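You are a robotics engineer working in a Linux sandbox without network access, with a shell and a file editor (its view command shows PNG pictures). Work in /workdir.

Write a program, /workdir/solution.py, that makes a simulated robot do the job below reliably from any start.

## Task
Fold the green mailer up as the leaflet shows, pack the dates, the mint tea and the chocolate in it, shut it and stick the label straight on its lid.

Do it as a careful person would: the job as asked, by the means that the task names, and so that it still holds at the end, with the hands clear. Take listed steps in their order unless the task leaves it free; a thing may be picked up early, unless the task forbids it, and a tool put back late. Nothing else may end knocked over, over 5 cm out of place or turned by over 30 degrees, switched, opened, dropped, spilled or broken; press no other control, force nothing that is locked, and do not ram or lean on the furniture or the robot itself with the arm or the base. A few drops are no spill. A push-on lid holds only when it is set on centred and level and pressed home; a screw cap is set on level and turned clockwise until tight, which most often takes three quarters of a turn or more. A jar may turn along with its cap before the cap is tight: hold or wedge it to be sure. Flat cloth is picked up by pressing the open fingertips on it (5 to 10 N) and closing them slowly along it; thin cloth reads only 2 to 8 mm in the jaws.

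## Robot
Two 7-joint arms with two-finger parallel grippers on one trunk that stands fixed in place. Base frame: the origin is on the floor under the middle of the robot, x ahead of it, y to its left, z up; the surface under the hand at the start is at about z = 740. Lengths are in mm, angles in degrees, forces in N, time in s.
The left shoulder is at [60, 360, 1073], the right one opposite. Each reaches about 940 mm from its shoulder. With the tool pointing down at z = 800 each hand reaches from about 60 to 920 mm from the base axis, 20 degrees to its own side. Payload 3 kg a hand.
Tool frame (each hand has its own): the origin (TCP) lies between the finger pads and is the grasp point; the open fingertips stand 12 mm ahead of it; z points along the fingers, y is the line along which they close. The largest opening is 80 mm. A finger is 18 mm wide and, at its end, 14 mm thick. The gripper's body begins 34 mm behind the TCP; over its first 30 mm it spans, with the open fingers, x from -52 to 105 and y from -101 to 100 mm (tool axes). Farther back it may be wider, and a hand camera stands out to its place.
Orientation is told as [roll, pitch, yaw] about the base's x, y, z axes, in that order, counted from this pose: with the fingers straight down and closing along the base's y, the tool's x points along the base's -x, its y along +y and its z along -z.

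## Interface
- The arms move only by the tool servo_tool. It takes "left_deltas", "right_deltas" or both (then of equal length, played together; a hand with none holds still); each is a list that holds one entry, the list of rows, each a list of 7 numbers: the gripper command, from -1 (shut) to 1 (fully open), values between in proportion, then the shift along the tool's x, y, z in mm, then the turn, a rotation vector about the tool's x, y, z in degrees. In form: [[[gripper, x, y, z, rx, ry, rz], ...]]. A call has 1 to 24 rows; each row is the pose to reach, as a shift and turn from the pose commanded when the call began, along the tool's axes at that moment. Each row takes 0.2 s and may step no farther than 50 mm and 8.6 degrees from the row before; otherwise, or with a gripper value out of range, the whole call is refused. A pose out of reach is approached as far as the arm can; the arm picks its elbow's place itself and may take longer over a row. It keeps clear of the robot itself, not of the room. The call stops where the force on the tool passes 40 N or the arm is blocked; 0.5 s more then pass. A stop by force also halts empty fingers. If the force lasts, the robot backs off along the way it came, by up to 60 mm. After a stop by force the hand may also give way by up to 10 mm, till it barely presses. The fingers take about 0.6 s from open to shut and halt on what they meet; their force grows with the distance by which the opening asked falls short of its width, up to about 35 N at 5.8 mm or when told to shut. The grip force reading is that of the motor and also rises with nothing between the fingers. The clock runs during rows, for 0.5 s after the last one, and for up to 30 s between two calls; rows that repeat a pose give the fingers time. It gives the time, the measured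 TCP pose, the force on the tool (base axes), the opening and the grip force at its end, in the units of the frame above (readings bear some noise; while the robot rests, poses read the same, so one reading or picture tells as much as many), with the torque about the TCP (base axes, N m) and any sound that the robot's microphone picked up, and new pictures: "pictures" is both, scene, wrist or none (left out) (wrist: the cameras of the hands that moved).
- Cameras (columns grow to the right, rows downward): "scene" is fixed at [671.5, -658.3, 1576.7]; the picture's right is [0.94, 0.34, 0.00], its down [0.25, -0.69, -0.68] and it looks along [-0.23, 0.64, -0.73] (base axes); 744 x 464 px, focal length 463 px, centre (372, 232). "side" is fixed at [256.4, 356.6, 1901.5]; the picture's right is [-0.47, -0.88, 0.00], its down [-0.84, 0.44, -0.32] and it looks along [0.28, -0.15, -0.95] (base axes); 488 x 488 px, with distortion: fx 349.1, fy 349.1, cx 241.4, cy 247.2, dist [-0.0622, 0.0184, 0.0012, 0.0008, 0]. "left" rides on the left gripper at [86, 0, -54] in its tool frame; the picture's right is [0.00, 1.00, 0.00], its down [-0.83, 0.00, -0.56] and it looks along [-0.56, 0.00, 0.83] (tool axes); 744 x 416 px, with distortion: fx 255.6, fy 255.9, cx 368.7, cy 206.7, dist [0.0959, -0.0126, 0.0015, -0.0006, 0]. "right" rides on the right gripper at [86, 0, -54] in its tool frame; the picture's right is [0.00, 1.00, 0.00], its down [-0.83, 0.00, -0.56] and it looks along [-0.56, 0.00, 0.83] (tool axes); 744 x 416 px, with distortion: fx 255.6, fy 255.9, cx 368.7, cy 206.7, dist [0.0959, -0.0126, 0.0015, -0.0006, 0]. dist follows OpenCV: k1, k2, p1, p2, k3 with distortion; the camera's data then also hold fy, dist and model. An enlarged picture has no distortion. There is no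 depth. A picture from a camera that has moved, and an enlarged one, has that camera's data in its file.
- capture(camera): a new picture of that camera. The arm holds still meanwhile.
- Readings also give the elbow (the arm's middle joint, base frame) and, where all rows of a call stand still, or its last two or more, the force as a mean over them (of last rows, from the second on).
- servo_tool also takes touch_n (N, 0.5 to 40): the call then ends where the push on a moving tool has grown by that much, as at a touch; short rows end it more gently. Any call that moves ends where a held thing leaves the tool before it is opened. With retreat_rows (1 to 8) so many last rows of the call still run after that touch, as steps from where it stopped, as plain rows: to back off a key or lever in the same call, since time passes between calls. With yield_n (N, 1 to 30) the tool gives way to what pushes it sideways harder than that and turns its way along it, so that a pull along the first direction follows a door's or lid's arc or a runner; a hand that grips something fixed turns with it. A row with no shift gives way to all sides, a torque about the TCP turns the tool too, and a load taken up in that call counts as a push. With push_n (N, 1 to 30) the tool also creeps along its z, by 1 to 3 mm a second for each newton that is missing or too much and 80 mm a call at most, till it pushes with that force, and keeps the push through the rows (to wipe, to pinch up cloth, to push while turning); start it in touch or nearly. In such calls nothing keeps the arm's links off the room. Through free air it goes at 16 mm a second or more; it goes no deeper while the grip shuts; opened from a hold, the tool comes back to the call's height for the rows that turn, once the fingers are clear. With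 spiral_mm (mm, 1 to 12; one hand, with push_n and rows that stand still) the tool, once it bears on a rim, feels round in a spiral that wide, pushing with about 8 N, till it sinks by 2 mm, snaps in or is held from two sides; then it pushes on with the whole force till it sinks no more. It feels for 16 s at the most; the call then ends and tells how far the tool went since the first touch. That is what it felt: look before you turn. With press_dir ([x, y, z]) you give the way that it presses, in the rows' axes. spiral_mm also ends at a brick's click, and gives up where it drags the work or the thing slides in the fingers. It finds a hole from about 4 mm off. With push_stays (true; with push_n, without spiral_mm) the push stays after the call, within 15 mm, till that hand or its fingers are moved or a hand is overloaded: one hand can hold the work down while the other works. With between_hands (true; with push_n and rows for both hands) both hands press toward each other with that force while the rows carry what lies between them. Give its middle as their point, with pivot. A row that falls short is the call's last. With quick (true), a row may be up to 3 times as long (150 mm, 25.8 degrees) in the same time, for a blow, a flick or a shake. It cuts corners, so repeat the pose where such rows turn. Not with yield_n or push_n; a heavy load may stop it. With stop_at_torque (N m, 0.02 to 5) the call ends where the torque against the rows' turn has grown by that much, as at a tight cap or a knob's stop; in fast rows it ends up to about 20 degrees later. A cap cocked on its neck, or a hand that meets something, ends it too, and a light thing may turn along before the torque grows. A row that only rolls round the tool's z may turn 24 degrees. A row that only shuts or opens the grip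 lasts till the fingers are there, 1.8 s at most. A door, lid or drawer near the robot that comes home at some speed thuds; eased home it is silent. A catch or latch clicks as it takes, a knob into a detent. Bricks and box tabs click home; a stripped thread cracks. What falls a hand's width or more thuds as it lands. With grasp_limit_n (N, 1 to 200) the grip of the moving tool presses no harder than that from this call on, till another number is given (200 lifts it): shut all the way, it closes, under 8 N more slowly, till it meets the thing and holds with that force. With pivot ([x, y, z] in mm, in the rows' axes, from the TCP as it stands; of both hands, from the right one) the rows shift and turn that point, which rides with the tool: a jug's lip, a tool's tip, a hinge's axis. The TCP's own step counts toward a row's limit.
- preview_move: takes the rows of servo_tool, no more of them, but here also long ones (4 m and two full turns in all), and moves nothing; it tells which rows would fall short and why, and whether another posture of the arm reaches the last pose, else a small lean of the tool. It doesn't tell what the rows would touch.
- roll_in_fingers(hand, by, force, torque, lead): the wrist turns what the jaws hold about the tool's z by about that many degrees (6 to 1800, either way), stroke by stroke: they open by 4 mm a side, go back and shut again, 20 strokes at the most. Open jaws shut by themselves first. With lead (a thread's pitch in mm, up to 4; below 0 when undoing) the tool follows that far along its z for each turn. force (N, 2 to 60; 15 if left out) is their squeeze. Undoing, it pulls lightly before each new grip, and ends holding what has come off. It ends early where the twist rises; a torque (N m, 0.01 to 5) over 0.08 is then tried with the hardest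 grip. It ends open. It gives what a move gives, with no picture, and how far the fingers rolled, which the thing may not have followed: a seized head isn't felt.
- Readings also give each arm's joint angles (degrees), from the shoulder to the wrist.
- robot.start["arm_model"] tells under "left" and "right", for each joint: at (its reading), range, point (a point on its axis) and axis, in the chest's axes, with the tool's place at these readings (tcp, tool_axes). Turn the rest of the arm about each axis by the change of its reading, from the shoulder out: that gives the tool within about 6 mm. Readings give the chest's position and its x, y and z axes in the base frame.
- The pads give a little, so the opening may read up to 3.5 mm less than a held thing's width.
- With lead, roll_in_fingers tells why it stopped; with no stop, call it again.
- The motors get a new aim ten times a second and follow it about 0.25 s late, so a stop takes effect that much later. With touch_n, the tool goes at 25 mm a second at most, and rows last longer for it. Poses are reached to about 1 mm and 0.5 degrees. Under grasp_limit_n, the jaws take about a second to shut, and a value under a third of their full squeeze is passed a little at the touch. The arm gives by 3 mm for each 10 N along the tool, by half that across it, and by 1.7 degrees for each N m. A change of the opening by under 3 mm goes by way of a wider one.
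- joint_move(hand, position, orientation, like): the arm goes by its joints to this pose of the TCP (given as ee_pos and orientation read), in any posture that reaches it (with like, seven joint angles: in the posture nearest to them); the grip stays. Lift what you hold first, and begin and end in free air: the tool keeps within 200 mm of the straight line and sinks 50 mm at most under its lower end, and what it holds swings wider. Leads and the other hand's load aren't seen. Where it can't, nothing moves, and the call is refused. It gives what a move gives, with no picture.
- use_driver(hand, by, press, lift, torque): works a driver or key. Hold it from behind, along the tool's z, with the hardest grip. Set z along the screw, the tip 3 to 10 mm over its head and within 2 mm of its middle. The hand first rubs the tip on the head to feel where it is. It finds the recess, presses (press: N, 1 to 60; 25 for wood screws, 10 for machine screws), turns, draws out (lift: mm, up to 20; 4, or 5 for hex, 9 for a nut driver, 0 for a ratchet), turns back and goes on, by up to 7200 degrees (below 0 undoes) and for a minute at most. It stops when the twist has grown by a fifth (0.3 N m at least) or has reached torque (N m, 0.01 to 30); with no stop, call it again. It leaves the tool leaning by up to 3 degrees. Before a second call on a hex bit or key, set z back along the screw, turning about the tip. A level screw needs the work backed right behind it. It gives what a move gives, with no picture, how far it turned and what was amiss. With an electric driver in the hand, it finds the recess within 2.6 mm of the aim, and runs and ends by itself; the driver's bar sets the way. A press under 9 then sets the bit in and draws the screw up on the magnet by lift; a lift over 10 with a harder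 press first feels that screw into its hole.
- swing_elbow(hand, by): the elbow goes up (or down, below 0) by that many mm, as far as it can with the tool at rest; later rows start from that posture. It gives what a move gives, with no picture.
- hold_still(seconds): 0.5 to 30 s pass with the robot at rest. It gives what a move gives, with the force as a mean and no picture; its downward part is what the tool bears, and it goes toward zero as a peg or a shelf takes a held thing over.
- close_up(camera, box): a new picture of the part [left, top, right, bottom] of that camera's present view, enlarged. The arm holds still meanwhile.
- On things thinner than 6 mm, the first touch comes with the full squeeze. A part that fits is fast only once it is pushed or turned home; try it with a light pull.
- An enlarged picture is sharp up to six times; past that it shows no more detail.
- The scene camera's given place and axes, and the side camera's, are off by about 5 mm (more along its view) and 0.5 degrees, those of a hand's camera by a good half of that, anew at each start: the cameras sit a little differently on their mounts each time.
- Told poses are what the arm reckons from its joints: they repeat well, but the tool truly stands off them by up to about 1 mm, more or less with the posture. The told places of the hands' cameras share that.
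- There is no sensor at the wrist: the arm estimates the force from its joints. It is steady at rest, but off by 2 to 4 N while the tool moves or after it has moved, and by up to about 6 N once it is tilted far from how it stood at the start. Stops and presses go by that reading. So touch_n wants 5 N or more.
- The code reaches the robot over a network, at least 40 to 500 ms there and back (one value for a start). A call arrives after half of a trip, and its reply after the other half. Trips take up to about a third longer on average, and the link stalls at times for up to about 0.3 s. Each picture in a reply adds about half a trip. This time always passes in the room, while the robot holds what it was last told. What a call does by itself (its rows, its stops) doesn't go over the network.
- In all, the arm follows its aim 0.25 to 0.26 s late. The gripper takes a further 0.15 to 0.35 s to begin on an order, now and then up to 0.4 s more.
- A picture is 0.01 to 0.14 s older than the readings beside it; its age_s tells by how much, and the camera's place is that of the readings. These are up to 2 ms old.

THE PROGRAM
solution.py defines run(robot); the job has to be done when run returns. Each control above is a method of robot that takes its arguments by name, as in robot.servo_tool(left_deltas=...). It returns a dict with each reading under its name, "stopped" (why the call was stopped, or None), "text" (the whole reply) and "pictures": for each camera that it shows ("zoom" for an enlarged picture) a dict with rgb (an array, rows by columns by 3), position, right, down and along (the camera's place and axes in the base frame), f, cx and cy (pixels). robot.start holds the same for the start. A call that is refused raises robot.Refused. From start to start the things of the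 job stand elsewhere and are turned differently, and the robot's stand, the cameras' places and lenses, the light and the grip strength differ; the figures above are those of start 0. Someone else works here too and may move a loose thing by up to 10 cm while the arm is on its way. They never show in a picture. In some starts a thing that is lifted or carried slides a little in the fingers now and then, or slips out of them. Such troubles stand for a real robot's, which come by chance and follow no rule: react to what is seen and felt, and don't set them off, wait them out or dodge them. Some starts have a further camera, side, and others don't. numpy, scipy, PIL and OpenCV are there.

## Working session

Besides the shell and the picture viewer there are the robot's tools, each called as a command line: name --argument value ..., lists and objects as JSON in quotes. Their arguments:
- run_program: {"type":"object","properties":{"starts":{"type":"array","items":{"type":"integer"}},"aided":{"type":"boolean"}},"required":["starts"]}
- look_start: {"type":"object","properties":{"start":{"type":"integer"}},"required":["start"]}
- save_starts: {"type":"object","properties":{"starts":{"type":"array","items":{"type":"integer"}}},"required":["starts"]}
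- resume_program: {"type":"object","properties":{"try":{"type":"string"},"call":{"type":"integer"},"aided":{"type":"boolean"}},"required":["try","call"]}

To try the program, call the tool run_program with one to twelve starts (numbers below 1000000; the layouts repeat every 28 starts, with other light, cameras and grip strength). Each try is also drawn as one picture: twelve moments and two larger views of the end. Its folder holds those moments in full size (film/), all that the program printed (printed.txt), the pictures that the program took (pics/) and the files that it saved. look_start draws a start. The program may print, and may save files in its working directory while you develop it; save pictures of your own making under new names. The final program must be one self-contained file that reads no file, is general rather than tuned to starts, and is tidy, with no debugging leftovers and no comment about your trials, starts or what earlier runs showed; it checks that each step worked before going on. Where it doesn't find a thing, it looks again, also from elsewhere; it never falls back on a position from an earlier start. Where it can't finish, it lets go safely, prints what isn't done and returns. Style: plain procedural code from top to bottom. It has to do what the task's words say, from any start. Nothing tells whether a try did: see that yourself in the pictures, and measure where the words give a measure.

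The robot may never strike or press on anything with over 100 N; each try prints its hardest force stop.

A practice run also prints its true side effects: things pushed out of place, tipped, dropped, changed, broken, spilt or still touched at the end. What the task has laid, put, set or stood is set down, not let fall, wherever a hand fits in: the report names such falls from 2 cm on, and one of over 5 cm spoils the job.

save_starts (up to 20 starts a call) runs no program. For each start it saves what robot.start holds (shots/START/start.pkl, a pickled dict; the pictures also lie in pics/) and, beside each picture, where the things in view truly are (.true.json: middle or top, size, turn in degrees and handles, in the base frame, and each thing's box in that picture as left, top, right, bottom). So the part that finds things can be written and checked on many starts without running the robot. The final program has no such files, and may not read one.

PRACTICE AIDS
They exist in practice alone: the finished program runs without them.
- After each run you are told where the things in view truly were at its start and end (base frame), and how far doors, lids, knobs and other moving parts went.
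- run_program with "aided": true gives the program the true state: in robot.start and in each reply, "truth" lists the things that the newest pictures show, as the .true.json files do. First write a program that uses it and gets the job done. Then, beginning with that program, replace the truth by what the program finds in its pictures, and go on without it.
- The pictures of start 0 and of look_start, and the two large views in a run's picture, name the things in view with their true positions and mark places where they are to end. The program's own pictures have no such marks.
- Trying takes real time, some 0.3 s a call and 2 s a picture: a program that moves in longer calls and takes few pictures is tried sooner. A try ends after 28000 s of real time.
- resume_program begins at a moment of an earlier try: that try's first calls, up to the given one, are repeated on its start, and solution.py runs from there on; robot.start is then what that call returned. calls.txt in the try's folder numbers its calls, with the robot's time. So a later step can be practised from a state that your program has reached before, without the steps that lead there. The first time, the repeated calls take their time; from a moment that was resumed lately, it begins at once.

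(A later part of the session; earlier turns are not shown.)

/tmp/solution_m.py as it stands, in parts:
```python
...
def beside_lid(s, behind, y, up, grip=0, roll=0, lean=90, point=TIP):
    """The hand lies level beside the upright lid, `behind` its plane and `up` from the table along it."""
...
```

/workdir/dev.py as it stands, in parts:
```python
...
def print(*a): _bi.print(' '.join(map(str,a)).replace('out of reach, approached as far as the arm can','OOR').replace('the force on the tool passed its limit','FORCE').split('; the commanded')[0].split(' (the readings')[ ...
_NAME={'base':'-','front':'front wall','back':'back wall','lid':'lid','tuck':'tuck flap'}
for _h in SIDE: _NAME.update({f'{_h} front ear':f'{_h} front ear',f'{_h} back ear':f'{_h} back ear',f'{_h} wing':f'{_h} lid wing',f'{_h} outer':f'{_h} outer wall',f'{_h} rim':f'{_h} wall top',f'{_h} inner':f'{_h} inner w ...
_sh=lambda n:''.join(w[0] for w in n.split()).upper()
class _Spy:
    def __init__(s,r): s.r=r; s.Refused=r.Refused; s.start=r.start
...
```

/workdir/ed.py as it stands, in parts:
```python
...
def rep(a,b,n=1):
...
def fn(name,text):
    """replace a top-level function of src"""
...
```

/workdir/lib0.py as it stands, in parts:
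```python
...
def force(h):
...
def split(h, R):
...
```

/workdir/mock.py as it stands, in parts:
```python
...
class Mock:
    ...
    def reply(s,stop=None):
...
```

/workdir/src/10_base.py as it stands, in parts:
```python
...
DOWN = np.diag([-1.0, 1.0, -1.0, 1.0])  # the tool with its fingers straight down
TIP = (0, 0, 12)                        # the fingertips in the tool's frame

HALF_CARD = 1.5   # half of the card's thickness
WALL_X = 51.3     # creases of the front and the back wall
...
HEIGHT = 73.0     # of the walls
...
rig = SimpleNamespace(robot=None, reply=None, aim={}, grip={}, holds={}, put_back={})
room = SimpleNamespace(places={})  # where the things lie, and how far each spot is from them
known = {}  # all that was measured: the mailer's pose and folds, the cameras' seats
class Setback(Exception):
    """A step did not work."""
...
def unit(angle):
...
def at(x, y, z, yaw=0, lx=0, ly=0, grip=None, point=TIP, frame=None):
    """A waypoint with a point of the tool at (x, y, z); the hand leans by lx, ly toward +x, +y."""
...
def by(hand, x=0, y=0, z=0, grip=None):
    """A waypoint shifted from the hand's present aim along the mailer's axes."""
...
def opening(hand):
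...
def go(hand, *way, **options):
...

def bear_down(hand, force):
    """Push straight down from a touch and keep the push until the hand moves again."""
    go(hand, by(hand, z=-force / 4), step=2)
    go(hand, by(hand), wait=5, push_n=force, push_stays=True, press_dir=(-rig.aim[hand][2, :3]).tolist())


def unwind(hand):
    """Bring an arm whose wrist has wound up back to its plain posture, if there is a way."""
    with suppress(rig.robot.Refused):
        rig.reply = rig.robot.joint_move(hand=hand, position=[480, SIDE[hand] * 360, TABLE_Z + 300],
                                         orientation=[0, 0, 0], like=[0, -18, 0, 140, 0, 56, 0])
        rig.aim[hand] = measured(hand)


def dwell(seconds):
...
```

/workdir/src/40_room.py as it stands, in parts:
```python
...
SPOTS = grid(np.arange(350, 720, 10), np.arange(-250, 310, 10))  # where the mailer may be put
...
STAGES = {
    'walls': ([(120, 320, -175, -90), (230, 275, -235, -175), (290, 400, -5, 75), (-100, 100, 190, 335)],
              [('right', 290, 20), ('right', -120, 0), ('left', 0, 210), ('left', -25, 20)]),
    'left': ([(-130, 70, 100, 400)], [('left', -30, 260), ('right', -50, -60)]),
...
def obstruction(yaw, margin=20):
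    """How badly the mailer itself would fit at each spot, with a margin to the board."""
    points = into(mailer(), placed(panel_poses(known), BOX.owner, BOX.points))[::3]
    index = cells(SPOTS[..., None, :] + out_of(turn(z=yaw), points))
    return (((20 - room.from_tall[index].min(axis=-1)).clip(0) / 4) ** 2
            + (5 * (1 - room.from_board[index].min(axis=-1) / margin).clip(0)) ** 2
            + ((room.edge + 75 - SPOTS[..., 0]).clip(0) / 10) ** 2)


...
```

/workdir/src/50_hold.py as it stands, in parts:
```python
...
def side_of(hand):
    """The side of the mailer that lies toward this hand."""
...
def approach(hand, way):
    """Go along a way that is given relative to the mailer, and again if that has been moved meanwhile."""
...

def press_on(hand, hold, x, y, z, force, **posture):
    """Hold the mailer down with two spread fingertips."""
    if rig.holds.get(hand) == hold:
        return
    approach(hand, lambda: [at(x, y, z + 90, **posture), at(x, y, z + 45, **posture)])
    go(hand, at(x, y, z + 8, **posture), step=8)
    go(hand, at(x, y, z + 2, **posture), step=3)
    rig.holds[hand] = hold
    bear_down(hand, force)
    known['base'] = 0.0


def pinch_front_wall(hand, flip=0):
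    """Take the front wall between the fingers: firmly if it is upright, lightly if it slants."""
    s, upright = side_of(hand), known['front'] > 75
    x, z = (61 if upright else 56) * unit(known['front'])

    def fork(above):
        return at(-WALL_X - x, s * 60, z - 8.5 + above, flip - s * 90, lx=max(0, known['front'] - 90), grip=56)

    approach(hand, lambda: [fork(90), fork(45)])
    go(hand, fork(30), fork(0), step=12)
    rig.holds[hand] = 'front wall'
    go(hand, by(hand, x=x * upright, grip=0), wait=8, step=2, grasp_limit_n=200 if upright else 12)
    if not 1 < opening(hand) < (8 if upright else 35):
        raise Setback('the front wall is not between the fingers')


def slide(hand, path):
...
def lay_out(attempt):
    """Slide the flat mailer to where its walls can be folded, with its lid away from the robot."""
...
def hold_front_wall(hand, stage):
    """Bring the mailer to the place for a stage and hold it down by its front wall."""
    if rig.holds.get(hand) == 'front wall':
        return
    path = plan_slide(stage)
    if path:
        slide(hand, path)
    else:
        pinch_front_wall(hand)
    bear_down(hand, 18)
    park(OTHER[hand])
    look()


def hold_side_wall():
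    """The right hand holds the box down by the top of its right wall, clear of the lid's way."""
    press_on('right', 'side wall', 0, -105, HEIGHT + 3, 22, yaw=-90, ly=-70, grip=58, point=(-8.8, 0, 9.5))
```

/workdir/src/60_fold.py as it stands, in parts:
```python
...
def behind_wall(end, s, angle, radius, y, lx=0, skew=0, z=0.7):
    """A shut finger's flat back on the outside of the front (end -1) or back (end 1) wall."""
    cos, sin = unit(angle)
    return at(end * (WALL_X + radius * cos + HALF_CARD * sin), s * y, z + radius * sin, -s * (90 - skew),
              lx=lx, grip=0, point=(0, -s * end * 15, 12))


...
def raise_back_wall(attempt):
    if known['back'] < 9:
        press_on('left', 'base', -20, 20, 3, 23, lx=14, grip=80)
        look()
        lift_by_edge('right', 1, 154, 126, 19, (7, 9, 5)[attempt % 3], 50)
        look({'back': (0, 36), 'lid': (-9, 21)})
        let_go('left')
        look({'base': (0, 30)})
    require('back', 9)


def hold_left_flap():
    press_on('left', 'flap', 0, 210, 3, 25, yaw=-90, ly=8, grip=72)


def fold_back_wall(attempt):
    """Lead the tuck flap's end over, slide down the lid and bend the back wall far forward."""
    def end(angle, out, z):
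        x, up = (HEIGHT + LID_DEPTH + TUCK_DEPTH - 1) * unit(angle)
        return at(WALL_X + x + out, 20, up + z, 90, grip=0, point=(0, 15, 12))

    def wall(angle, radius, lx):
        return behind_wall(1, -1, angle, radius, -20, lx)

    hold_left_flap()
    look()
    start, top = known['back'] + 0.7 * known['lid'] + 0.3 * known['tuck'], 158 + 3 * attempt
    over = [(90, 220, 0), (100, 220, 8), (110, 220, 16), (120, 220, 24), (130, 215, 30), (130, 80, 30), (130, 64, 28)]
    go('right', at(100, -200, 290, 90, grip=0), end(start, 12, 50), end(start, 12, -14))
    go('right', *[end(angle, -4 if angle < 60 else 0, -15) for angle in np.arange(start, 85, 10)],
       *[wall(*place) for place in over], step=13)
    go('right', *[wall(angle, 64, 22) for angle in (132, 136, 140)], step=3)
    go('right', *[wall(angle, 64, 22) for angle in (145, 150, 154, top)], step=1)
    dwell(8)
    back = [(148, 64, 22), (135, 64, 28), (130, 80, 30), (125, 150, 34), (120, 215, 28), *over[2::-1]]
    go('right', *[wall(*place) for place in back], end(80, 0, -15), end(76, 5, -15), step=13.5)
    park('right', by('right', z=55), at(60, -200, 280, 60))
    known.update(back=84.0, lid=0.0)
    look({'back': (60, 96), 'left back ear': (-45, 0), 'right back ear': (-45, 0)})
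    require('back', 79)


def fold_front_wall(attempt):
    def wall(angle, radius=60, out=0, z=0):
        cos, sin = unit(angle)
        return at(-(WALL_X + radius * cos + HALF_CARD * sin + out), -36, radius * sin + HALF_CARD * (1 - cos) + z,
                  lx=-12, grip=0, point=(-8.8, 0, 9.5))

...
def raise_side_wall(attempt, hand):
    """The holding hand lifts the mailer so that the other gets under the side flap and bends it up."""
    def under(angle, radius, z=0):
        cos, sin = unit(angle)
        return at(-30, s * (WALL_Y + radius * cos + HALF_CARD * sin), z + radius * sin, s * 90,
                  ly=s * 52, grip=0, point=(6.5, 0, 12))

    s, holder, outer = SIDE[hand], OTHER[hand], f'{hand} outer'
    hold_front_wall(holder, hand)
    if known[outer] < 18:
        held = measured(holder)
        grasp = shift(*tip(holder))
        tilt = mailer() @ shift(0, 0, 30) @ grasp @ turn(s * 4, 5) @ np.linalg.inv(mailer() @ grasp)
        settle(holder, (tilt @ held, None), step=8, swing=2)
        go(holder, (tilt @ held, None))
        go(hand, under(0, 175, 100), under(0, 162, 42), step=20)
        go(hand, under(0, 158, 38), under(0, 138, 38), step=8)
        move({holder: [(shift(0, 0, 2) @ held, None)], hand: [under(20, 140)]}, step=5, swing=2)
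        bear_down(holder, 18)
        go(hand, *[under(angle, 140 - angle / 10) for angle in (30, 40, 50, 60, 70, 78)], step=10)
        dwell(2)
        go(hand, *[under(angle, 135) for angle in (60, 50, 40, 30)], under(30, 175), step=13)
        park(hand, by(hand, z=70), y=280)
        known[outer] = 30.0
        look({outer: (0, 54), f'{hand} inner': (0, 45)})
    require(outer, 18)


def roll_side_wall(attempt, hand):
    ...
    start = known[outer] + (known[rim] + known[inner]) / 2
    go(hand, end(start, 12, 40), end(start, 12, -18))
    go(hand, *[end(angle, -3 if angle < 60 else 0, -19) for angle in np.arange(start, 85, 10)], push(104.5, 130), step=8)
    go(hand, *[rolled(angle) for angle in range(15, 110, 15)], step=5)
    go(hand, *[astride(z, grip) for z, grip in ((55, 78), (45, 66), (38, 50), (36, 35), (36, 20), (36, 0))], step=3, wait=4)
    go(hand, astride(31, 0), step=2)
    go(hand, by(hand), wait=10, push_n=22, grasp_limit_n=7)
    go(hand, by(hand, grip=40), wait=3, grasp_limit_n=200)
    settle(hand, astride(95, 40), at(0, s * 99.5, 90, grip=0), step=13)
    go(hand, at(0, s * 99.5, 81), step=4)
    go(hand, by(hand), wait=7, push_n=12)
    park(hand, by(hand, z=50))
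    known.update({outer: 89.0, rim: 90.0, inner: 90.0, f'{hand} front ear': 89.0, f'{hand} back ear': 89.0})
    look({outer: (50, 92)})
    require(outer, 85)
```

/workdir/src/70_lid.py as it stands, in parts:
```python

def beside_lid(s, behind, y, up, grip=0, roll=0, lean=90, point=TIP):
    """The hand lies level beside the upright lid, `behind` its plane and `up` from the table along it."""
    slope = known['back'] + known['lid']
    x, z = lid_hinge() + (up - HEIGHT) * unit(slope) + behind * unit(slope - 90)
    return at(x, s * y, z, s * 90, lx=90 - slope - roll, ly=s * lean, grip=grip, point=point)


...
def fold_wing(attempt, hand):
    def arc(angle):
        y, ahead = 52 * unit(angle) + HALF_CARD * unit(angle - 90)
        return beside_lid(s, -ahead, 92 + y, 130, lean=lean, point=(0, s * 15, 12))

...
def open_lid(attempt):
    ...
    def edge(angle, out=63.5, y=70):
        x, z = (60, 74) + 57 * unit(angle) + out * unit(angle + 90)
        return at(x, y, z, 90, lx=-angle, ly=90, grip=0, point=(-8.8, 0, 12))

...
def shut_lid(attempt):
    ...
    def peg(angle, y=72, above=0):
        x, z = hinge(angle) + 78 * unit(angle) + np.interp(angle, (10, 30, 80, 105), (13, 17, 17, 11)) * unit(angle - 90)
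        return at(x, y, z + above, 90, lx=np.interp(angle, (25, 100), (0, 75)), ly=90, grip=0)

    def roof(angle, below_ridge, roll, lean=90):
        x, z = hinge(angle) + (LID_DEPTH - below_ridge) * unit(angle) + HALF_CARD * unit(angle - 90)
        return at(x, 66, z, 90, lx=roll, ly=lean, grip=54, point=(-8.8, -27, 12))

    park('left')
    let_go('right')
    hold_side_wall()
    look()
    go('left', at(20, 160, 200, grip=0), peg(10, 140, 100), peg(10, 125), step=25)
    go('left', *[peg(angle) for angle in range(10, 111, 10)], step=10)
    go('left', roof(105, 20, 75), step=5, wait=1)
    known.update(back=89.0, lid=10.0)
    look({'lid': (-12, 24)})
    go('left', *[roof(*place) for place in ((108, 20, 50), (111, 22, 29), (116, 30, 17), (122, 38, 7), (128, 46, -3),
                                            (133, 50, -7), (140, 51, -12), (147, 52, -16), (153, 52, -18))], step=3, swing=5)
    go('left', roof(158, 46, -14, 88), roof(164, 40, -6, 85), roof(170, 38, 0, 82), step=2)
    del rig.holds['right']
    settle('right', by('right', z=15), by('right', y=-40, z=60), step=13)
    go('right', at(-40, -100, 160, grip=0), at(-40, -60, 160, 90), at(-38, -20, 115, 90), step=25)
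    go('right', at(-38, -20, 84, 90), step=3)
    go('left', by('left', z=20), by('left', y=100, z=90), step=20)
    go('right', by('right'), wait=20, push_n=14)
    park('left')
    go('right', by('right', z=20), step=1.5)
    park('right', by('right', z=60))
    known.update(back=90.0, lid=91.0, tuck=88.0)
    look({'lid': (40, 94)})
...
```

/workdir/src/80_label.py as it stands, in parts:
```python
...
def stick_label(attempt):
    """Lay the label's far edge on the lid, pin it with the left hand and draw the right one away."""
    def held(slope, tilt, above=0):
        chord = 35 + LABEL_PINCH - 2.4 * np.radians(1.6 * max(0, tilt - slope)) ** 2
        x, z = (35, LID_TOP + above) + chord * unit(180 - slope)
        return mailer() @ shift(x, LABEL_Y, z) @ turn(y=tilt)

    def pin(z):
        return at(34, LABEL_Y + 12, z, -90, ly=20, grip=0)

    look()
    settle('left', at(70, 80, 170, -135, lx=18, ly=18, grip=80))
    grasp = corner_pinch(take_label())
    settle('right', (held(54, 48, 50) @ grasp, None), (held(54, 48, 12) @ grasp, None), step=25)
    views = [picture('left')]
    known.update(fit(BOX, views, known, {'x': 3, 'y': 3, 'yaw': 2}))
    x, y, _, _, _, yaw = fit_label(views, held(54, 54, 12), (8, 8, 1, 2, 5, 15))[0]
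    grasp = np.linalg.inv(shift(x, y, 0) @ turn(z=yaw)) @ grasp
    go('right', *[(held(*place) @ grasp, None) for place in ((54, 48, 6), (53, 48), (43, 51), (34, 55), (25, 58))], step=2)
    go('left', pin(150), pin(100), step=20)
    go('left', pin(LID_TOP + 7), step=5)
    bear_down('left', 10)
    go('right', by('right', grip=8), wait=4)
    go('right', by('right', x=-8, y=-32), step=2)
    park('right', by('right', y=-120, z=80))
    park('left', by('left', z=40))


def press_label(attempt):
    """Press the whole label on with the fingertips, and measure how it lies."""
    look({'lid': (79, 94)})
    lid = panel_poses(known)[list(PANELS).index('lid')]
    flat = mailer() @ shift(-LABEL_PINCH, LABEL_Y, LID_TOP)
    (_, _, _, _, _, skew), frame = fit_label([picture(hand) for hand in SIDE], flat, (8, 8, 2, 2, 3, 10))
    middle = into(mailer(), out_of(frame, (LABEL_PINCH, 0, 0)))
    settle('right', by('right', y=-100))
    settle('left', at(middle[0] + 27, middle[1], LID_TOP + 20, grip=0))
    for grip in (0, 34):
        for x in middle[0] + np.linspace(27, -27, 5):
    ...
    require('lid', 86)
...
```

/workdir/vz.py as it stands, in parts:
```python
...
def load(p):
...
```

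run_program --starts '[5,24,2]' --aided true

```text
start 5: the program ran to its end; ended at 322 s after 144 calls; force stops 3, the hardest at 60 N; side effects: none; picture: runs/066_start5/film.png
truly, at the start (base frame, mm): green mailer middle [445.0, 16.0, 741.0], turned -88.0 degrees; dates middle [592.0, 603.0, 757.0], turned -13.0 degrees; green mailer inside top [449.0, 16.0, 743.0], turned -88.0 degrees; mint tea middle [573.0, 520.0, 757.0], turned -13.0 degrees; chocolate middle [553.0, 438.0, 757.0], turned -13.0 degrees; label middle [482.0, -319.0, 815.0], turned -104.0 degrees; green mailer back wall middle [533.0, 19.0, 741.0], turned to -0.0 degrees (shut 90.0, open 0.0); green mailer lid middle [619.0, 22.0, 741.0], turned to -0.0 degrees (shut 90.0, open 0.0); green mailer right back ear middle [535.0, -104.0, 741.0], turned to 0.0 degrees (shut 90.0, open 0.0); green mailer right lid wing middle [622.0, -97.0, 741.0], turned to 0.0 degrees (shut 90.0, open 0.0); green mailer left back ear middle [527.0, 142.0, 741.0], turned to 0.0 degrees (shut 90.0, open 0.0); green mailer right outer wall middle [449.0, -124.0, 741.0], turned to -0.0 degrees (shut 90.0, open 0.0); green mailer left lid wing middle [614.0, 141.0, 741.0], turned to 0.0 degrees (shut 90.0, open 0.0); green mailer front wall middle [357.0, 13.0, 741.0], turned to -0.0 degrees (shut 90.0, open 0.0); green mailer left outer wall middle [440.0, 156.0, 741.0], turned to -0.0 degrees (shut 90.0, open 0.0); green mailer tuck flap middle [702.0, 25.0, 741.0], turned to -0.0 degrees (shut 90.0, open 0.0)
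truly, at the end (base frame, mm): green mailer middle [428.0, 192.0, 741.0], turned -77.0 degrees; dates middle [592.0, 603.0, 757.0], turned -13.0 degrees; green mailer inside top [431.0, 193.0, 743.0], turned -77.0 degrees; mint tea middle [573.0, 520.0, 757.0], turned -13.0 degrees; chocolate middle [553.0, 438.0, 757.0], turned -13.0 degrees; label middle [482.0, -319.0, 815.0], turned -104.0 degrees; green mailer left lid wing middle [445.0, 318.0, 863.0], turned to 0.0 degrees (shut 90.0, open 0.0); green mailer tuck flap middle [465.0, 200.0, 947.0], turned to 1.1 degrees (shut 90.0, open 0.0); green mailer left front ear middle [345.0, 299.0, 776.0], turned to -5.8 degrees (shut 90.0, open 0.0); green mailer left back ear middle [460.0, 322.0, 777.0], turned to -27.2 degrees (shut 90.0, open 0.0); green mailer lid middle [471.0, 202.0, 864.0], turned to 1.4 degrees (shut 90.0, open 0.0); green mailer right lid wing middle [496.0, 86.0, 863.0], turned to 3.8 degrees (shut 90.0, open 0.0); green mailer left outer wall middle [396.0, 328.0, 742.0], turned to 0.1 degrees (shut 90.0, open 0.0); green mailer left wall top middle [388.0, 367.0, 742.0], turned to -0.4 degrees (shut 90.0, open 0.0); green mailer right inner wall middle [476.0, -21.0, 742.0], turned to -0.0 degrees (shut 90.0, open 0.0); green mailer left inner wall middle [379.0, 405.0, 742.0], turned to 0.4 degrees (shut 90.0, open 0.0)
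truly, parts that move: green mailer back wall turns from 90 (shut) to 0 (open) degrees: -0 at the start, -0 to 155.5 on the way, 92.7 at the end; green mailer lid turns from 90 (shut) to 0 (open) degrees: -0 at the start, -0.5 to 14.1 on the way, 1.4 at the end; green mailer right back ear turns from 90 (shut) to 0 (open) degrees: 0 at the start, -55.3 to 0 on the way, -27.2 at the end; green mailer right lid wing turns from 90 (shut) to 0 (open) degrees: 0 at the start, -0.1 to 19.7 on the way, 3.8 at the end; green mailer left back ear turns from 90 (shut) to 0 (open) degrees: 0 at the start, -55.3 to 0 on the way, -27.2 at the end; green mailer right outer wall turns from 90 (shut) to 0 (open) degrees: -0 at the start, -0 to 0.6 on the way, 0.3 at the end; green mailer left lid wing turns from 90 (shut) to 0 (open) degrees: 0 at the start, 0 to 0 on the way, 0 at the end; green mailer front wall turns from 90 (shut) to 0 (open) degrees: -0 at the start, -0 to 144.5 on the way, 84.8 at the end

start 24: the program ran to its end; ended at 124 s after 76 calls; force stops 3, the hardest at 40 N; side effects: none; picture: runs/066_start24/film.png
truly, at the start (base frame, mm): green mailer middle [406.0, -34.0, 741.0], turned -116.0 degrees; dates middle [592.0, 343.0, 757.0], turned -110.0 degrees; green mailer inside top [410.0, -35.0, 743.0], turned -116.0 degrees; mint tea middle [512.0, 373.0, 757.0], turned -110.0 degrees; chocolate middle [432.0, 402.0, 757.0], turned -110.0 degrees; label middle [453.0, -409.0, 815.0], turned -117.0 degrees; beige work board middle [512.0, 373.0, 744.0], turned -110.0 degrees; green mailer lid middle [563.0, -111.0, 741.0], turned to -0.0 degrees (shut 90.0, open 0.0); green mailer back wall middle [486.0, -73.0, 741.0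], turned to -0.0 degrees (shut 90.0, open 0.0); green mailer right lid wing middle [510.0, -217.0, 741.0], turned to 0.0 degrees (shut 90.0, open 0.0); green mailer tuck flap middle [637.0, -147.0, 741.0], turned to -0.0 degrees (shut 90.0, open 0.0); green mailer right back ear middle [430.0, -182.0, 741.0], turned to 0.0 degrees (shut 90.0, open 0.0); green mailer left inner wall middle [503.0, 163.0, 741.0], turned to 0.0 degrees (shut 90.0, open 0.0); green mailer left lid wing middle [615.0, -4.0, 741.0], turned to 0.0 degrees (shut 90.0, open 0.0); green mailer left wall top middle [486.0, 128.0, 741.0], turned to 0.0 degrees (shut 90.0, open 0.0); green mailer left back ear middle [538.0, 38.0, 741.0], turned to 0.0 degrees (shut 90.0, open 0.0)
truly, at the end (base frame, mm): green mailer middle [425.0, -43.0, 741.0], turned -118.0 degrees; dates middle [592.0, 343.0, 757.0], turned -110.0 degrees; green mailer inside top [428.0, -44.0, 743.0], turned -118.0 degrees; mint tea middle [512.0, 373.0, 757.0], turned -110.0 degrees; chocolate middle [432.0, 402.0, 757.0], turned -110.0 degrees; label middle [453.0, -409.0, 815.0], turned -117.0 degrees; green mailer left inner wall middle [528.0, 150.0, 742.0], turned to 0.0 degrees (shut 90.0, open 0.0); green mailer right wall top middle [340.0, -201.0, 742.0], turned to -0.0 degrees (shut 90.0, open 0.0); green mailer left wall top middle [510.0, 116.0, 742.0], turned to -0.0 degrees (shut 90.0, open 0.0); green mailer right inner wall middle [321.0, -235.0, 742.0], turned to -0.0 degrees (shut 90.0, open 0.0); green mailer right outer wall middle [358.0, -166.0, 742.0], turned to 0.0 degrees (shut 90.0, open 0.0); green mailer left outer wall middle [491.0, 81.0, 742.0], turned to 0.0 degrees (shut 90.0, open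 0.0); green mailer left front ear middle [407.0, 107.0, 742.0], turned to 0.0 degrees (shut 90.0, open 0.0); green mailer right back ear middle [443.0, -192.0, 742.0], turned to 0.0 degrees (shut 90.0, open 0.0); green mailer right front ear middle [290.0, -110.0, 742.0], turned to 0.0 degrees (shut 90.0, open 0.0); green mailer left back ear middle [559.0, 25.0, 742.0], turned to 0.0 degrees (shut 90.0, open 0.0)
truly, parts that move: green mailer lid turns from 90 (shut) to 0 (open) degrees: -0 at the start, -0 to -0 on the way, -0 at the end; green mailer back wall turns from 90 (shut) to 0 (open) degrees: -0 at the start, -0 to 0.2 on the way, 0 at the end; green mailer right lid wing turns from 90 (shut) to 0 (open) degrees: 0 at the start, 0 to 0 on the way, 0 at the end; green mailer tuck flap turns from 90 (shut) to 0 (open) degrees: -0 at the start, -0 to -0 on the way, -0 at the end; green mailer right back ear turns from 90 (shut) to 0 (open) degrees: 0 at the start, 0 to 0 on the way, 0 at the end; green mailer left inner wall turns from 90 (shut) to 0 (open) degrees: 0 at the start, 0 to 0 on the way, 0 at the end; green mailer left lid wing turns from 90 (shut) to 0 (open) degrees: 0 at the start, 0 to 0 on the way, 0 at the end; green mailer left wall top turns from 90 (shut) to 0 (open) degrees: 0 at the start, 0 to 0 on the way, -0 at the end

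start 2: the program ran to its end; ended at 309 s after 136 calls; force stops 2, the hardest at 53 N; side effects: parcel left dust is still touched; picture: runs/066_start2/film.png
truly, at the start (base frame, mm): green mailer middle [564.0, 95.0, 741.0], turned -60.0 degrees; dates middle [707.0, 394.0, 757.0], turned -106.0 degrees; green mailer inside top [568.0, 97.0, 743.0], turned -60.0 degrees; mint tea middle [626.0, 418.0, 757.0], turned -106.0 degrees; chocolate middle [544.0, 443.0, 757.0], turned -106.0 degrees; label middle [609.0, -311.0, 815.0], turned -73.0 degrees; green mailer right front ear middle [551.0, -55.0, 741.0], turned to -0.0 degrees (shut 90.0, open 0.0); green mailer right outer wall middle [634.0, -26.0, 741.0], turned to -0.0 degrees (shut 90.0, open 0.0); green mailer front wall middle [488.0, 51.0, 741.0], turned to -0.0 degrees (shut 90.0, open 0.0); green mailer right wall top middle [654.0, -61.0, 741.0], turned to 0.0 degrees (shut 90.0, open 0.0); green mailer right inner wall middle [674.0, -95.0, 741.0], turned to 0.0 degrees (shut 90.0, open 0.0); green mailer right back ear middle [701.0, 32.0, 741.0], turned to 0.0 degrees (shut 90.0, open 0.0); green mailer left inner wall middle [455.0, 284.0, 741.0], turned to 0.0 degrees (shut 90.0, open 0.0); green mailer back wall middle [641.0, 139.0, 741.0], turned to -0.0 degrees (shut 90.0, open 0.0); green mailer left wall top middle [475.0, 251.0, 741.0], turned to 0.0 degrees (shut 90.0, open 0.0); green mailer left front ear middle [428.0, 158.0, 741.0], turned to -0.0 degrees (shut 90.0, open 0.0)
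truly, at the end (base frame, mm): green mailer middle [131.0, 345.0, 123.0], turned 30.0 degrees; dates middle [707.0, 394.0, 757.0], turned -106.0 degrees; green mailer inside top [133.0, 341.0, 123.0], turned 30.0 degrees; mint tea middle [626.0, 418.0, 757.0], turned -106.0 degrees; chocolate middle [544.0, 443.0, 757.0], turned -106.0 degrees; label middle [609.0, -311.0, 815.0], turned -73.0 degrees; beige work board middle [626.0, 418.0, 744.0], turned -106.0 degrees; label feeder middle [655.0, -297.0, 777.0], turned -73.0 degrees
truly, parts that move: green mailer right front ear turns from 90 (shut) to 0 (open) degrees: -0 at the start, -0 to -0 on the way, 0 at the end; green mailer right outer wall turns from 90 (shut) to 0 (open) degrees: -0 at the start, -0.1 to 0.1 on the way, -0.1 at the end; green mailer front wall turns from 90 (shut) to 0 (open) degrees: -0 at the start, -0 to 74 on the way, 37.5 at the end; green mailer right wall top turns from 90 (shut) to 0 (open) degrees: 0 at the start, 0 to 0 on the way, -0 at the end; green mailer right inner wall turns from 90 (shut) to 0 (open) degrees: 0 at the start, 0 to 0 on the way, -0 at the end; green mailer right back ear turns from 90 (shut) to 0 (open) degrees: 0 at the start, 0 to 0.1 on the way, 0.1 at the end; green mailer left inner wall turns from 90 (shut) to 0 (open) degrees: 0 at the start, -0.1 to 0.5 on the way, 0.4 at the end; green mailer back wall turns from 90 (shut) to 0 (open) degrees: -0 at the start, -1 to 80.7 on the way, 45.4 at the end
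```

```bash
cd /workdir; ./lg.sh 066 1
```

```text
== 066_start2
#1 [13] t=21 raising the front wall
  [33] v13 q.98(489) (568,95,31) err(0.1,-0.7,-0.4) F=40
  T F=39
#2 [34] t=68 laying the mailer out
  [48] v17 q.99(454) (470,106,-24) err(-0.6,-0.2,-0.5) F=39
  [62] v21 q.99(443) (468,107,-24) err(-1.0,-0.1,-0.3) F=39
#3 [63] t=139 raising the back wall
  [80] v27 q.97(149) (468,106,-25) err(-1.2,-1.2,0.3) B=15/11 L=-6
  [84] v29 q.98(473) (468,107,-25) err(-1.5,0.6,0.4) tilt12 B=11
  T B=12 RW=7
#4 [85] t=182 folding the back wall
  ![98] ['fold_back_wall:905'] stopped in row 18 (right hand): FORCE at 53 N
Setback in folding the back wall: stopped in row 18 (right hand): FORCE at 53 N
  T L=6
  [107] v35 q.57(232 T LBE LW RBE)>.57(236 T LBE LW RBE)>.99(382) (447,114,-32) err(-0.2,-0.2,-0.0)
  ![119] ['fold_back_wall:905'] stopped in row 5 (right hand): FORCE at 53 N
Setback in folding the back wall: stopped in row 5 (right hand): FORCE at 53 N
  T B=80
  heard[125] ['let_go:732'] thud
  [128] v41 q.00(0 F T LFE LBE)>.01(2 T LBE LW RBE)>.00(0 B F L T) (447,115,-32) err(316.5,-230.4,-152.1) tilt148
Setback in folding the back wall: the mailer does not look as it should
  T B=45 L=0
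Not done: folding the back wall; folding the front
END t= 308.9
== 066_start24
#1 [13] t=18 raising the front wall
  ![26] ['raise_front_wall:870', 'lift_by_edge:845'] stopped in row 2 (right hand): FORCE at 40 N
Setback in raising the front wall: stopped in row 2 (right hand): FORCE at 40 N
  ![47] ['raise_front_wall:870', 'lift_by_edge:844'] stopped in row 14 (right hand): FORCE at 40 N
Setback in raising the front wall: stopped in row 14 (right hand): FORCE at 40 N
  ![68] ['raise_front_wall:870', 'lift_by_edge:844'] stopped in row 11 (left hand): FORCE at 40 N
Setback in raising the front wall: stopped in row 11 (left hand): FORCE at 40 N
Not done: raising the front wall; laying the maile
END t= 123.8
== 066_start5
#1 [13] t=21 raising the front wall
  [33] v13 q.98(500) (447,16,3) err(-1.0,0.4,-0.4) F=40
  T F=40
#2 [34] t=67 laying the mailer out
  [48] v17 q.99(432) (418,32,-4) err(-0.9,0.4,-0.3) F=40
#3 [49] t=101 raising the back wall
  [66] v23 q.99(117) (418,32,-5) err(-1.1,0.6,0.3) B=14/12 L=-4
  [70] v25 q.99(398) (418,32,-5) err(-1.7,0.8,0.2) tilt12 B=12
  T B=12 RW=7
#4 [71] t=145 folding the back wall
  [93] v31 q.98(204) (417,32,-5) err(-0.5,1.1,-0.3) B=92 LBE=-38/-27 RBE=-26/-27
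  T B=93 LBE=-27 RBE=-27
#5 [94] t=209 folding the front wall
  [103] v33 q.98(246) (421,32,-4) err(-0.6,0.8,-0.4) F=85 LFE=-5/-6 LBE=-37/-27 RFE=-15/-6
  T F=85 LFE=-6 RFE=-6
#6 [104] t=237 changing hands
  [108] v35 q.93(388 RFE)>.82(451 LFE RFE) (421,32,-4) err(-0.5,0.7,-0.4) LBE=-37/-27 RFE=-1/-6
#7 [109] t=246 folding the left ears
  ![111] ['fold_ears:944', 'hold_front_wall:810', 'slide:784', 'pinch_front_wall:767', 'approach:740'] stopped in row 14 (right hand): FORCE at 45 N
Setback in folding the left ears: stopped in row 14 (right hand): FORCE at 45 N
  T RW=4
  [121] v37 q.76(431 B F RFE)>.89(414 B) (428,86,1) err(-0.5,0.7,-0.3) LBE=-37/-27
  ![123] ['fold_ears:944', 'hold_front_wall:810', 'slide:784', 'pinch_front_wall:767', 'approach:740'] stopped in row 17 (right hand): FORCE at 46 N
Setback in folding the left ears: stopped in row 17 (right hand): FORCE at 46 N
  [133] v39 q.76(428 B F RFE)>.77(424 B F RFE) (428,138,7) err(-0.5,-0.0,0.5) LBE=-37/-27
  ![135] ['fold_ears:944', 'hold_front_wall:810', 'slide:784', 'pinch_front_wall:767', 'approach:740'] stopped in row 17 (right hand): FORCE at 60 N
Setback in folding the left ears: stopped in row 17 (right hand): FORCE at 60 N
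Not done: folding the left ears; raising the left
END t= 321.7
```

```bash
cd /workdir && cat > sc.py <<'P'
"""sc.py RUN n1 n2.. [r=radius mm] [px=size]: scene pictures nearest to calls, cropped round the mailer"""
import sys,glob,json,numpy as np
from PIL import Image,ImageDraw
a=dict(x.split('=') for x in sys.argv[2:] if '=' in x); r=float(a.get('r',300)); px=int(a.get('px',420))
d=sorted(glob.glob(f'/workdir/runs/{sys.argv[1]}*'))[0]; F=sorted(glob.glob(d+'/pics/*scene.png')); TR=[json.loads(l) for l in open(d+'/trace.jsonl')]
C=json.load(open(d+'/scenes.json')) if glob.glob(d+'/scenes.json') else None
ims=[]
for n in [int(x) for x in sys.argv[2:] if '=' not in x]:
    i=int(np.argmin([abs(c-n) for c in C]))-len(C) if C else n; f=F[i]; c=json.load(open(f[:-4]+'.json')) if glob.glob(f[:-4]+'.json') else json.load(open(sorted(glob.glob(d+'/pics/*scene.json'))[0]))
    k=min(TR,key=lambda t:abs(t['n']-(n if C else 9999)))['known']; p=np.array([k['x'],k['y'],830])-c['position']; z=p@c['along']; u,v=c['cx']+c['f']*(p@c['right'])/z,c['cy']+c['f']*(p@c['down'])/z; w=c['f']*r/z
    im=Image.open(f).convert('RGB').resize((px,px),Image.LANCZOS,box=(max(0,u-w),max(0,v-w),min(744,u+w),min(464,v+w))); ImageDraw.Draw(im).text((3,3),str(C[i] if C else n),fill='red'); ims.append(im)
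k=min(len(ims),int(a.get('cols',3))); o=Image.new('RGB',(px*k,px*-(-len(ims)//k))); [o.paste(m,(px*(i%k),px*(i//k))) for i,m in enumerate(ims)]; o.save('/workdir/pics/a.png')
P
ls runs/066_start2/pics | grep scene | tr '\n' ' '; python3 sc.py 066_start2 -3 -2 px=500; python3 tr.py 066_start2 95 125;  python3 tr.py 066_start5 109 113 -a
```

```text
000_scene.json 000_scene.png 016_scene.json 016_scene.png 043_scene.json 043_scene.png 081_scene.json 081_scene.png 107_scene.json 107_scene.png 125_scene.json 125_scene.png 149_scene.json 149_scene.png 158_scene.json 158_scene.png 165_scene.json 165_scene.png 95 fold_back_wall:904 L(-0,211,4)g72 F(-5,-3,26) R(308,16,101)g0 L=0
96 fold_back_wall:904 L(-0,211,4)g72 F(-5,-2,25) R(310,20,34)g0
97 fold_back_wall:905 box(468,108,-25) L(1,211,4)g72 F(-5,-2,25) L=13 TF=6
98 fold_back_wall:905 box(450,113,-31) L(-3,216,5)g72 F(-0,-1,6) L=8 TF=2
99 fold_back_wall:905 box(448,114,-32,z3,t1) L(-4,215,5)g72 F(-1,0,7) LOW=1 L=6
101 let_go:727 box(447,114,-32,z2,t1) L(-3,216,5)g72 F(-0,-0,7)
102 let_go:732 box(447,114,-32) L(-3,216,4)g72 F(-0,0,7) LOW=0 BW=42 FW=38 TF=1
103 park:717 L(-3,216,4)g72 F(-0,1,7)
104 let_go:732 L(-5,227,113)g72
105 park:717 
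108 approach:740 L(-0,209,48)g72
111 press_on:752 L(-0,211,11)g72
112 press_on:753 L(-0,211,5)g72
113 bear_down:205 L(-0,211,4)g72 F(-4,-3,18)
114 bear_down:206 L(-0,211,4)g72 F(-6,-5,25)
117 fold_back_wall:904 L(0,211,4)g72 F(-7,-5,26) R(252,21,147)g0 L=0
118 fold_back_wall:905 box(447,115,-32) L(1,210,4)g72 F(-6,-5,25) L=6 TF=2
119 fold_back_wall:905 box(410,149,-52,z0,t1) L(-22,207,5)g72 LOW=-1 L=5 TF=1
120 fold_back_wall:905 box(399,166,-57) L(-19,204,4)g72 F(-1,1,6) LOW=0 BW=80 L=4
122 let_go:727 LOW=-1 BW=81
123 let_go:732 L(-19,204,4)g72 F(-0,1,5) BW=45
124 park:717 L(-19,204,4)g72 F(-1,1,6) L=0
125 let_go:732 box(88,342,127,z-629,t134) L(-318,-359,113)g72
110 slide:783 L(3,370,259)g80
111 approach:740 box(428,85,1) L(28,315,259)g80 R(-32,-109,141)g56 RLW=4 L=1
112 approach:740 L(27,315,259)g80 R(-40,-134,143)g56
```

View /workdir/pics/a.png

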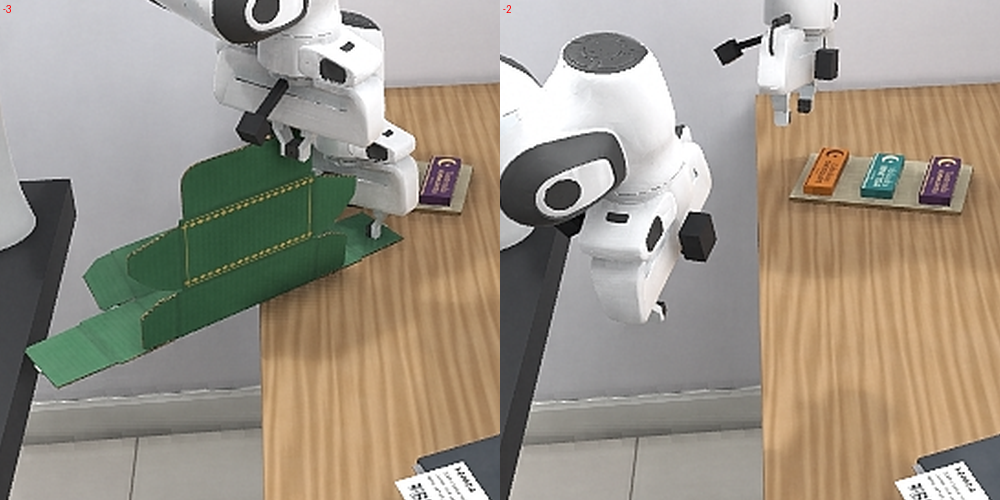

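```bash
cd /workdir && python3 tr.py 066_start2 117 122 -a | cut -c1-150; python3 tr.py 066_start2 97 99 -a| cut -c1-150; python3 tr.py 065_start2 94 106 -a | cut -c1-150
```

```text
117 fold_back_wall:904 L(0,211,4)g72 F(-7,-5,26) R(252,21,147)g0 L=0
118 fold_back_wall:905 box(447,115,-32) L(1,210,4)g72 F(-6,-5,25) R(18,20,211)g0 L=6 TF=2
119 fold_back_wall:905 box(410,149,-52,z0,t1) L(-22,207,5)g72 R(47,28,207)g14 LOW=-1 L=5 TF=1
120 fold_back_wall:905 box(399,166,-57) L(-19,204,4)g72 F(-1,1,6) R(101,48,217)g0 LOW=0 BW=80 L=4
122 let_go:727 R(101,48,217)g12 LOW=-1 BW=81
97 fold_back_wall:905 box(468,108,-25) L(1,211,4)g72 F(-5,-2,25) R(151,18,207)g0 L=13 TF=6
98 fold_back_wall:905 box(450,113,-31) L(-3,216,5)g72 F(-0,-1,6) R(10,21,204)g14 L=8 TF=2
99 fold_back_wall:905 box(448,114,-32,z3,t1) L(-4,215,5)g72 F(-1,0,7) R(47,27,215)g0 LOW=1 L=6
94 servo:1460 box(469,107,-25,z2,t0) L(-0,211,4)g72 F(-8,-4,27) R(178,20,197)g0 LWT=0
95 servo:1460 box(469,107,-25) L(-0,211,4)g72 F(-8,-3,27) R(149,19,209)g0 LWT=-1
96 servo:1460 L(-0,211,4)g72 F(-7,-3,27) R(120,19,218)g0
97 servo:1460 L(0,211,4)g72 F(-8,-3,27) R(89,18,222)g0 L=11
98 servo:1460 R(56,19,221)g0 TF=4 L=10
99 servo:1460 L(0,211,4)g72 F(-7,-3,27) R(18,18,213)g0 L=9
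100 servo:1460 L(0,211,4)g72 F(-7,-3,28) R(-19,19,200)g0 TF=3
101 servo:1460 L(0,211,4)g72 F(-7,-3,29) R(-50,18,180)g0 L=8
102 servo:1460 L(0,211,4)g72 F(-7,-3,28) R(-71,18,160)g0 L=7 FW=39
103 servo:1460 R(-47,18,131)g0 TF=2 L=6 BW=126
104 servo:1460 R(-25,19,103)g0 TF=1 L=5 BW=127
105 servo:1460 L(0,211,4)g72 F(-7,-3,29) R(-1,18,74)g0 F(1,5,-1) L=4 BW=128
106 servo:1460 L(0,211,4)g72 F(-7,-3,28) R(20,19,51)g0 L=1 BW=129
```

```bash
cd /workdir && python3 - <<'P'
import json,glob
for f in sorted(glob.glob('runs/*/trace.jsonl')):
    p=None
    for l in open(f):
        r=json.loads(l)
        s=r.get('stopped') or ''
        if 'passed its limit' in s and p:
            h='left' if '(left' in s else 'right'
            if p[h+'_grip_width']<10: print(f[5:16],r['n'],h,s.split('limit at')[1][:6],p[h+'_grip_width'],'->',r[h+'_grip_width'],r[h+'_grasp_force'])
        p=r
for l in open('runs/066_start2/trace.jsonl'):
    r=json.loads(l)
    if r['n'] in(97,98,118,119): print(r['n'],r['clock'],r['right_joint angles'],r['right_elbow'],r['right_orientation'],r['right_grasp_force'],r['right_ft_torque'])
P
python3 tr.py 066_start24 64 69
```

```text
039_start5/ 7 left  40 N  2.6 -> 2.6 36.0
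044_start5/ 5 left  40 N  0.0 -> 10.1 0.1
047_start5/ 18 right  40 N  0.0 -> 2.9 2.2
047_start5/ 19 right  43 N  2.9 -> 0.0 0.0
055_start5/ 14 right  48 N  0.3 -> 0.3 35.7
055_start5/ 16 right  42 N  0.3 -> 0.3 36.1
055_start5/ 22 right  40 N  0.3 -> 0.5 0.1
055_start5/ 24 right  43 N  0.5 -> 9.1 0.0
055_start5/ 26 right  56 N  9.1 -> 9.1 0.1
055_start5/ 40 left  41 N  0.0 -> 0.0 0.0
063_start2/ 88 right  52 N  0.0 -> 13.9 0.0
066_start2/ 98 right  53 N  0.0 -> 13.9 0.1
066_start2/ 119 right  53 N  0.0 -> 13.9 0.0
066_start24 68 left  40 N  0.0 -> 0.0 0.0
97 209.3 [47.6, 32.5, -12.6, 89.9, 8.0, 58.6, -32.6] [233.7, -196.8, 1296.0] [0.1, -0.1, 65.3] 33.8 [-0.31, 0.2, 0.03]
98 213.4 [49.0, 25.4, -4.9, 100.7, 24.5, 62.3, -33.0] [203.1, -206.1, 1322.9] [20.3, -1.2, 64.2] 0.1 [-0.01, 0.39, 0.19]
118 263.5 [59.4, 23.3, -14.1, 103.5, 19.2, 57.6, -22.4] [178.0, -199.0, 1331.1] [10.8, 0.0, 57.8] 34.0 [-0.16, 0.32, 0.14]
119 265.1 [57.9, 23.7, -13.3, 103.8, 27.2, 59.1, -26.6] [182.9, -200.0, 1330.1] [18.0, -0.7, 56.6] 0.0 [-0.41, 0.15, 0.31]
64 bear_down:206 R(5,-35,8)g80 F(-4,-3,21)
67 lift_by_edge:843 L(-146,40,8)g0 R(6,-35,8)g80 F(-4,-4,21)
68 lift_by_edge:844 L(-138,40,3)g0 R(6,-35,9)g80
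69 lift_by_edge:844 box(425,-43,-28) L(-144,41,4)g0 R(5,-34,9)g80 FW=0
```

```bash
cd /workdir && python3 - <<'P'
from ed import *
fn('bear_down','''
def bear_down(hand, force):
    """Aim below the surface until the give of the arm makes up the force."""
    goal = rig.reply[hand + '_contact_force'][2] + force
    for _ in range(5):
        missing = goal - rig.reply[hand + '_contact_force'][2]
        if abs(missing) > 2.5:
            go(hand, by(hand, z=-0.3 * missing), step=2, wait=1)


def keep_pushing(hand, force):
    """Push straight down until the hand moves again, also through stops of the other hand."""
    go(hand, by(hand), wait=6, push_n=force, push_stays=True, press_dir=(-rig.aim[hand][2, :3]).tolist())
''')
rep("bear_down(hand, 18)","keep_pushing(hand, 18)")
rep("bear_down(holder, 18)","keep_pushing(holder, 18)")
rep("bear_down('left', 10)","keep_pushing('left', 10)")
fn('press_on','''
def press_on(hand, hold, x, y, z, force, **posture):
    """Hold the mailer down with two spread fingertips."""
    approach(hand, lambda: [at(x, y, z + 90, **posture), at(x, y, z + 45, **posture)])
    go(hand, at(x, y, z + 8, **posture), at(x, y, z + 4, **posture), step=8)
    rig.holds[hand] = hold
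    bear_down(hand, force)
    known['base'] = 0.0
''')
rep("""    press_on('right', 'side wall', 0, -105, HEIGHT + 3, 22, yaw=-90, ly=-70, grip=58, point=(-8.8, 0, 9.5))""",
"""    if 'right' not in rig.holds:
        press_on('right', 'side wall', 0, -105, HEIGHT + 3, 15, yaw=-90, ly=-70, grip=58, point=(-8.8, 0, 9.5))
        keep_pushing('right', 22)""")
rep("""    press_on('left', 'flap', 0, 210, 3, 25, yaw=-90, ly=8, grip=72)""","""    if 'left' not in rig.holds:
        lay_out(3)
        press_on('left', 'flap', 0, 210, 3, 25, yaw=-90, ly=8, grip=72)""")
rep("""    if known['back'] < 9:
""","""    if known['back'] < 9:
        lay_out(3)
""")
# relaxed fingers for pushing
rep("TIP = (0, 0, 12)                        # the fingertips in the tool's frame","""TIP = (0, 0, 12)                        # the fingertips in the tool's frame
FIST = 2                                # the opening of fingers that push and hold nothing
BACK = 16                               # the backs of such fingers, from the tool's axis""")
rep("lx=lx, grip=0, point=(0, -s * end * 15, 12))","lx=lx, grip=FIST, point=(0, -s * end * BACK, 12))")
rep("20, up + z, 90, grip=0, point=(0, 15, 12))","np.interp(angle, (40, 90), (-45, 20)), up + z, 90, grip=FIST, point=(0, BACK, 12))")
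rep("at(100, -200, 290, 90, grip=0)","at(100, -200, 290, 90, grip=FIST)")
rep("158 + 3 * attempt","150 + 2 * attempt")
rep("lx=-12, grip=0,","lx=-12, grip=FIST,")
rep("ly=s * 52, grip=0, point=(6.5, 0, 12))","ly=s * 52, grip=FIST, point=(6.5, 0, 12))")
rep("at(0, s * 99.5, 90, grip=0)","at(0, s * 99.5, 90, grip=FIST)")
rep("def beside_lid(s, behind, y, up, grip=0,","def beside_lid(s, behind, y, up, grip=FIST,")
rep("point=(0, s * 15, 12))","point=(0, s * BACK, 12))")
rep("ly=90, grip=0, point=(-8.8, 0, 12))","ly=90, grip=FIST, point=(-8.8, 0, 12))")
rep("(0, 75)), ly=90, grip=0)","(0, 75)), ly=90, grip=FIST)")
rep("at(20, 160, 200, grip=0)","at(20, 160, 200, grip=FIST)")
rep("at(-40, -100, 160, grip=0)","at(-40, -100, 160, grip=FIST)")
rep("ly=20, grip=0)","ly=20, grip=FIST)")
rep("LID_TOP + 20, grip=0))","LID_TOP + 20, grip=FIST))")
rep("for grip in (0, 34):","for grip in (FIST, 34):")
fn('pinch_front_wall','''
def pinch_front_wall(hand, flip=0):
    """Take the front wall between the fingers: firmly if it is upright, lightly if it slants."""
    def fork(above, angle, grip=56):
        x, z = (61 if upright else 56) * unit(angle)
        return at(-WALL_X - x - upright * above / 4, s * 60, z - 8.5 + above, flip - s * 90, lx=lean, grip=grip)

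    s, upright = side_of(hand), known['front'] > 75
    lean = min(-3, 85 - known['back']) if upright else 0  # keeps the hand's body off the lid
    approach(hand, lambda: [fork(90, known['front']), fork(45, known['front'])])
    go(hand, fork(30, known['front']), fork(0, known['front']), step=12)
    rig.holds[hand] = 'front wall'
    go(hand, fork(0, 90 + lean if upright else known['front'], 0), wait=8, step=2, grasp_limit_n=200 if upright else 12)
    if not 1 < opening(hand) < (8 if upright else 35):
        raise Setback('the front wall is not between the fingers')
''')
rep("(290, 400, -5, 75)","(290, 410, -70, 10)")
rep("[('right', 290, 20), ('right', -120, 0),","[('right', 290, -45), ('right', -120, -36),")
rep("((room.edge + 75 - SPOTS[..., 0]).clip(0) / 10) ** 2","((room.edge + 90 - SPOTS[..., 0]).clip(0) / 6) ** 2")
P
python3 t_plan.py 2>&1 | cut -c1-170
```

```text
0 e340 | 460,20,0 | - | 460,150,0 | 470,30,0
1 e290 | 460,20,0 | - | 460,150,10 | 450,-10,5
2 e440 | 520,-10,-5 !3/1/19 | 530,30,0 | 530,160,0 | 530,30,0
3 e395 | 490,-40,0 | - | 490,30,-5 | 490,-20,10
4 e440 | 530,-20,-15 | - | - | -
5 e340 | - | 470,30,0 | 470,160,0 | 470,30,0
6 e290 | 430,30,0 | 420,-30,-10 | 500,80,-25 | 390,0,10
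7 e340 | 450,30,0 | - | 460,110,-10 | 450,60,0
8 e290 | 460,30,0 | - | 470,170,0 | 430,30,5
9 e295 | 470,-50,0 | - | 430,60,0 | 440,-50,5
10 e390 | 480,30,-5 | - | 480,170,-10 | 480,30,0
11 e340 | 460,20,0 | - | 470,120,0 | 470,30,0
12 e430 | 520,-30,-10 | - | - | 520,-30,5
13 e335 | 460,-40,0 | - | 490,60,0 | 460,-50,5
14 e460 | 550,-100,-15 | - | 550,50,-5 | 550,-50,0
15 e350 | 460,20,0 | - | 470,50,0 | -
16 e395 | 490,-100,0 | - | 490,10,-5 | 490,-100,5
17 e390 | 480,40,-10 | - | 480,200,0 | 480,40,0
18 e335 | 460,20,0 | - | 450,140,-5 | -
19 e430 | 520,10,-15 | - | - | -
20 e435 | 520,40,-15 !1/3/3 | - | - | 530,30,0
21 e340 | 460,20,0 | - | 470,150,0 | 470,30,0
22 e390 | 480,-20,0 | - | 480,30,0 | 480,-30,0
23 e345 | 460,-50,0 | - | 470,40,0 | 470,-60,0
24 e295 | 470,-30,-5 | - | 470,70,0 | 450,10,0
25 e380 | - | - | 470,30,0 | 470,-40,0
26 e390 | 480,20,-5 | - | 480,50,-10 | -
27 e380 | 470,0,0 | - | 470,30,-5 | -
```

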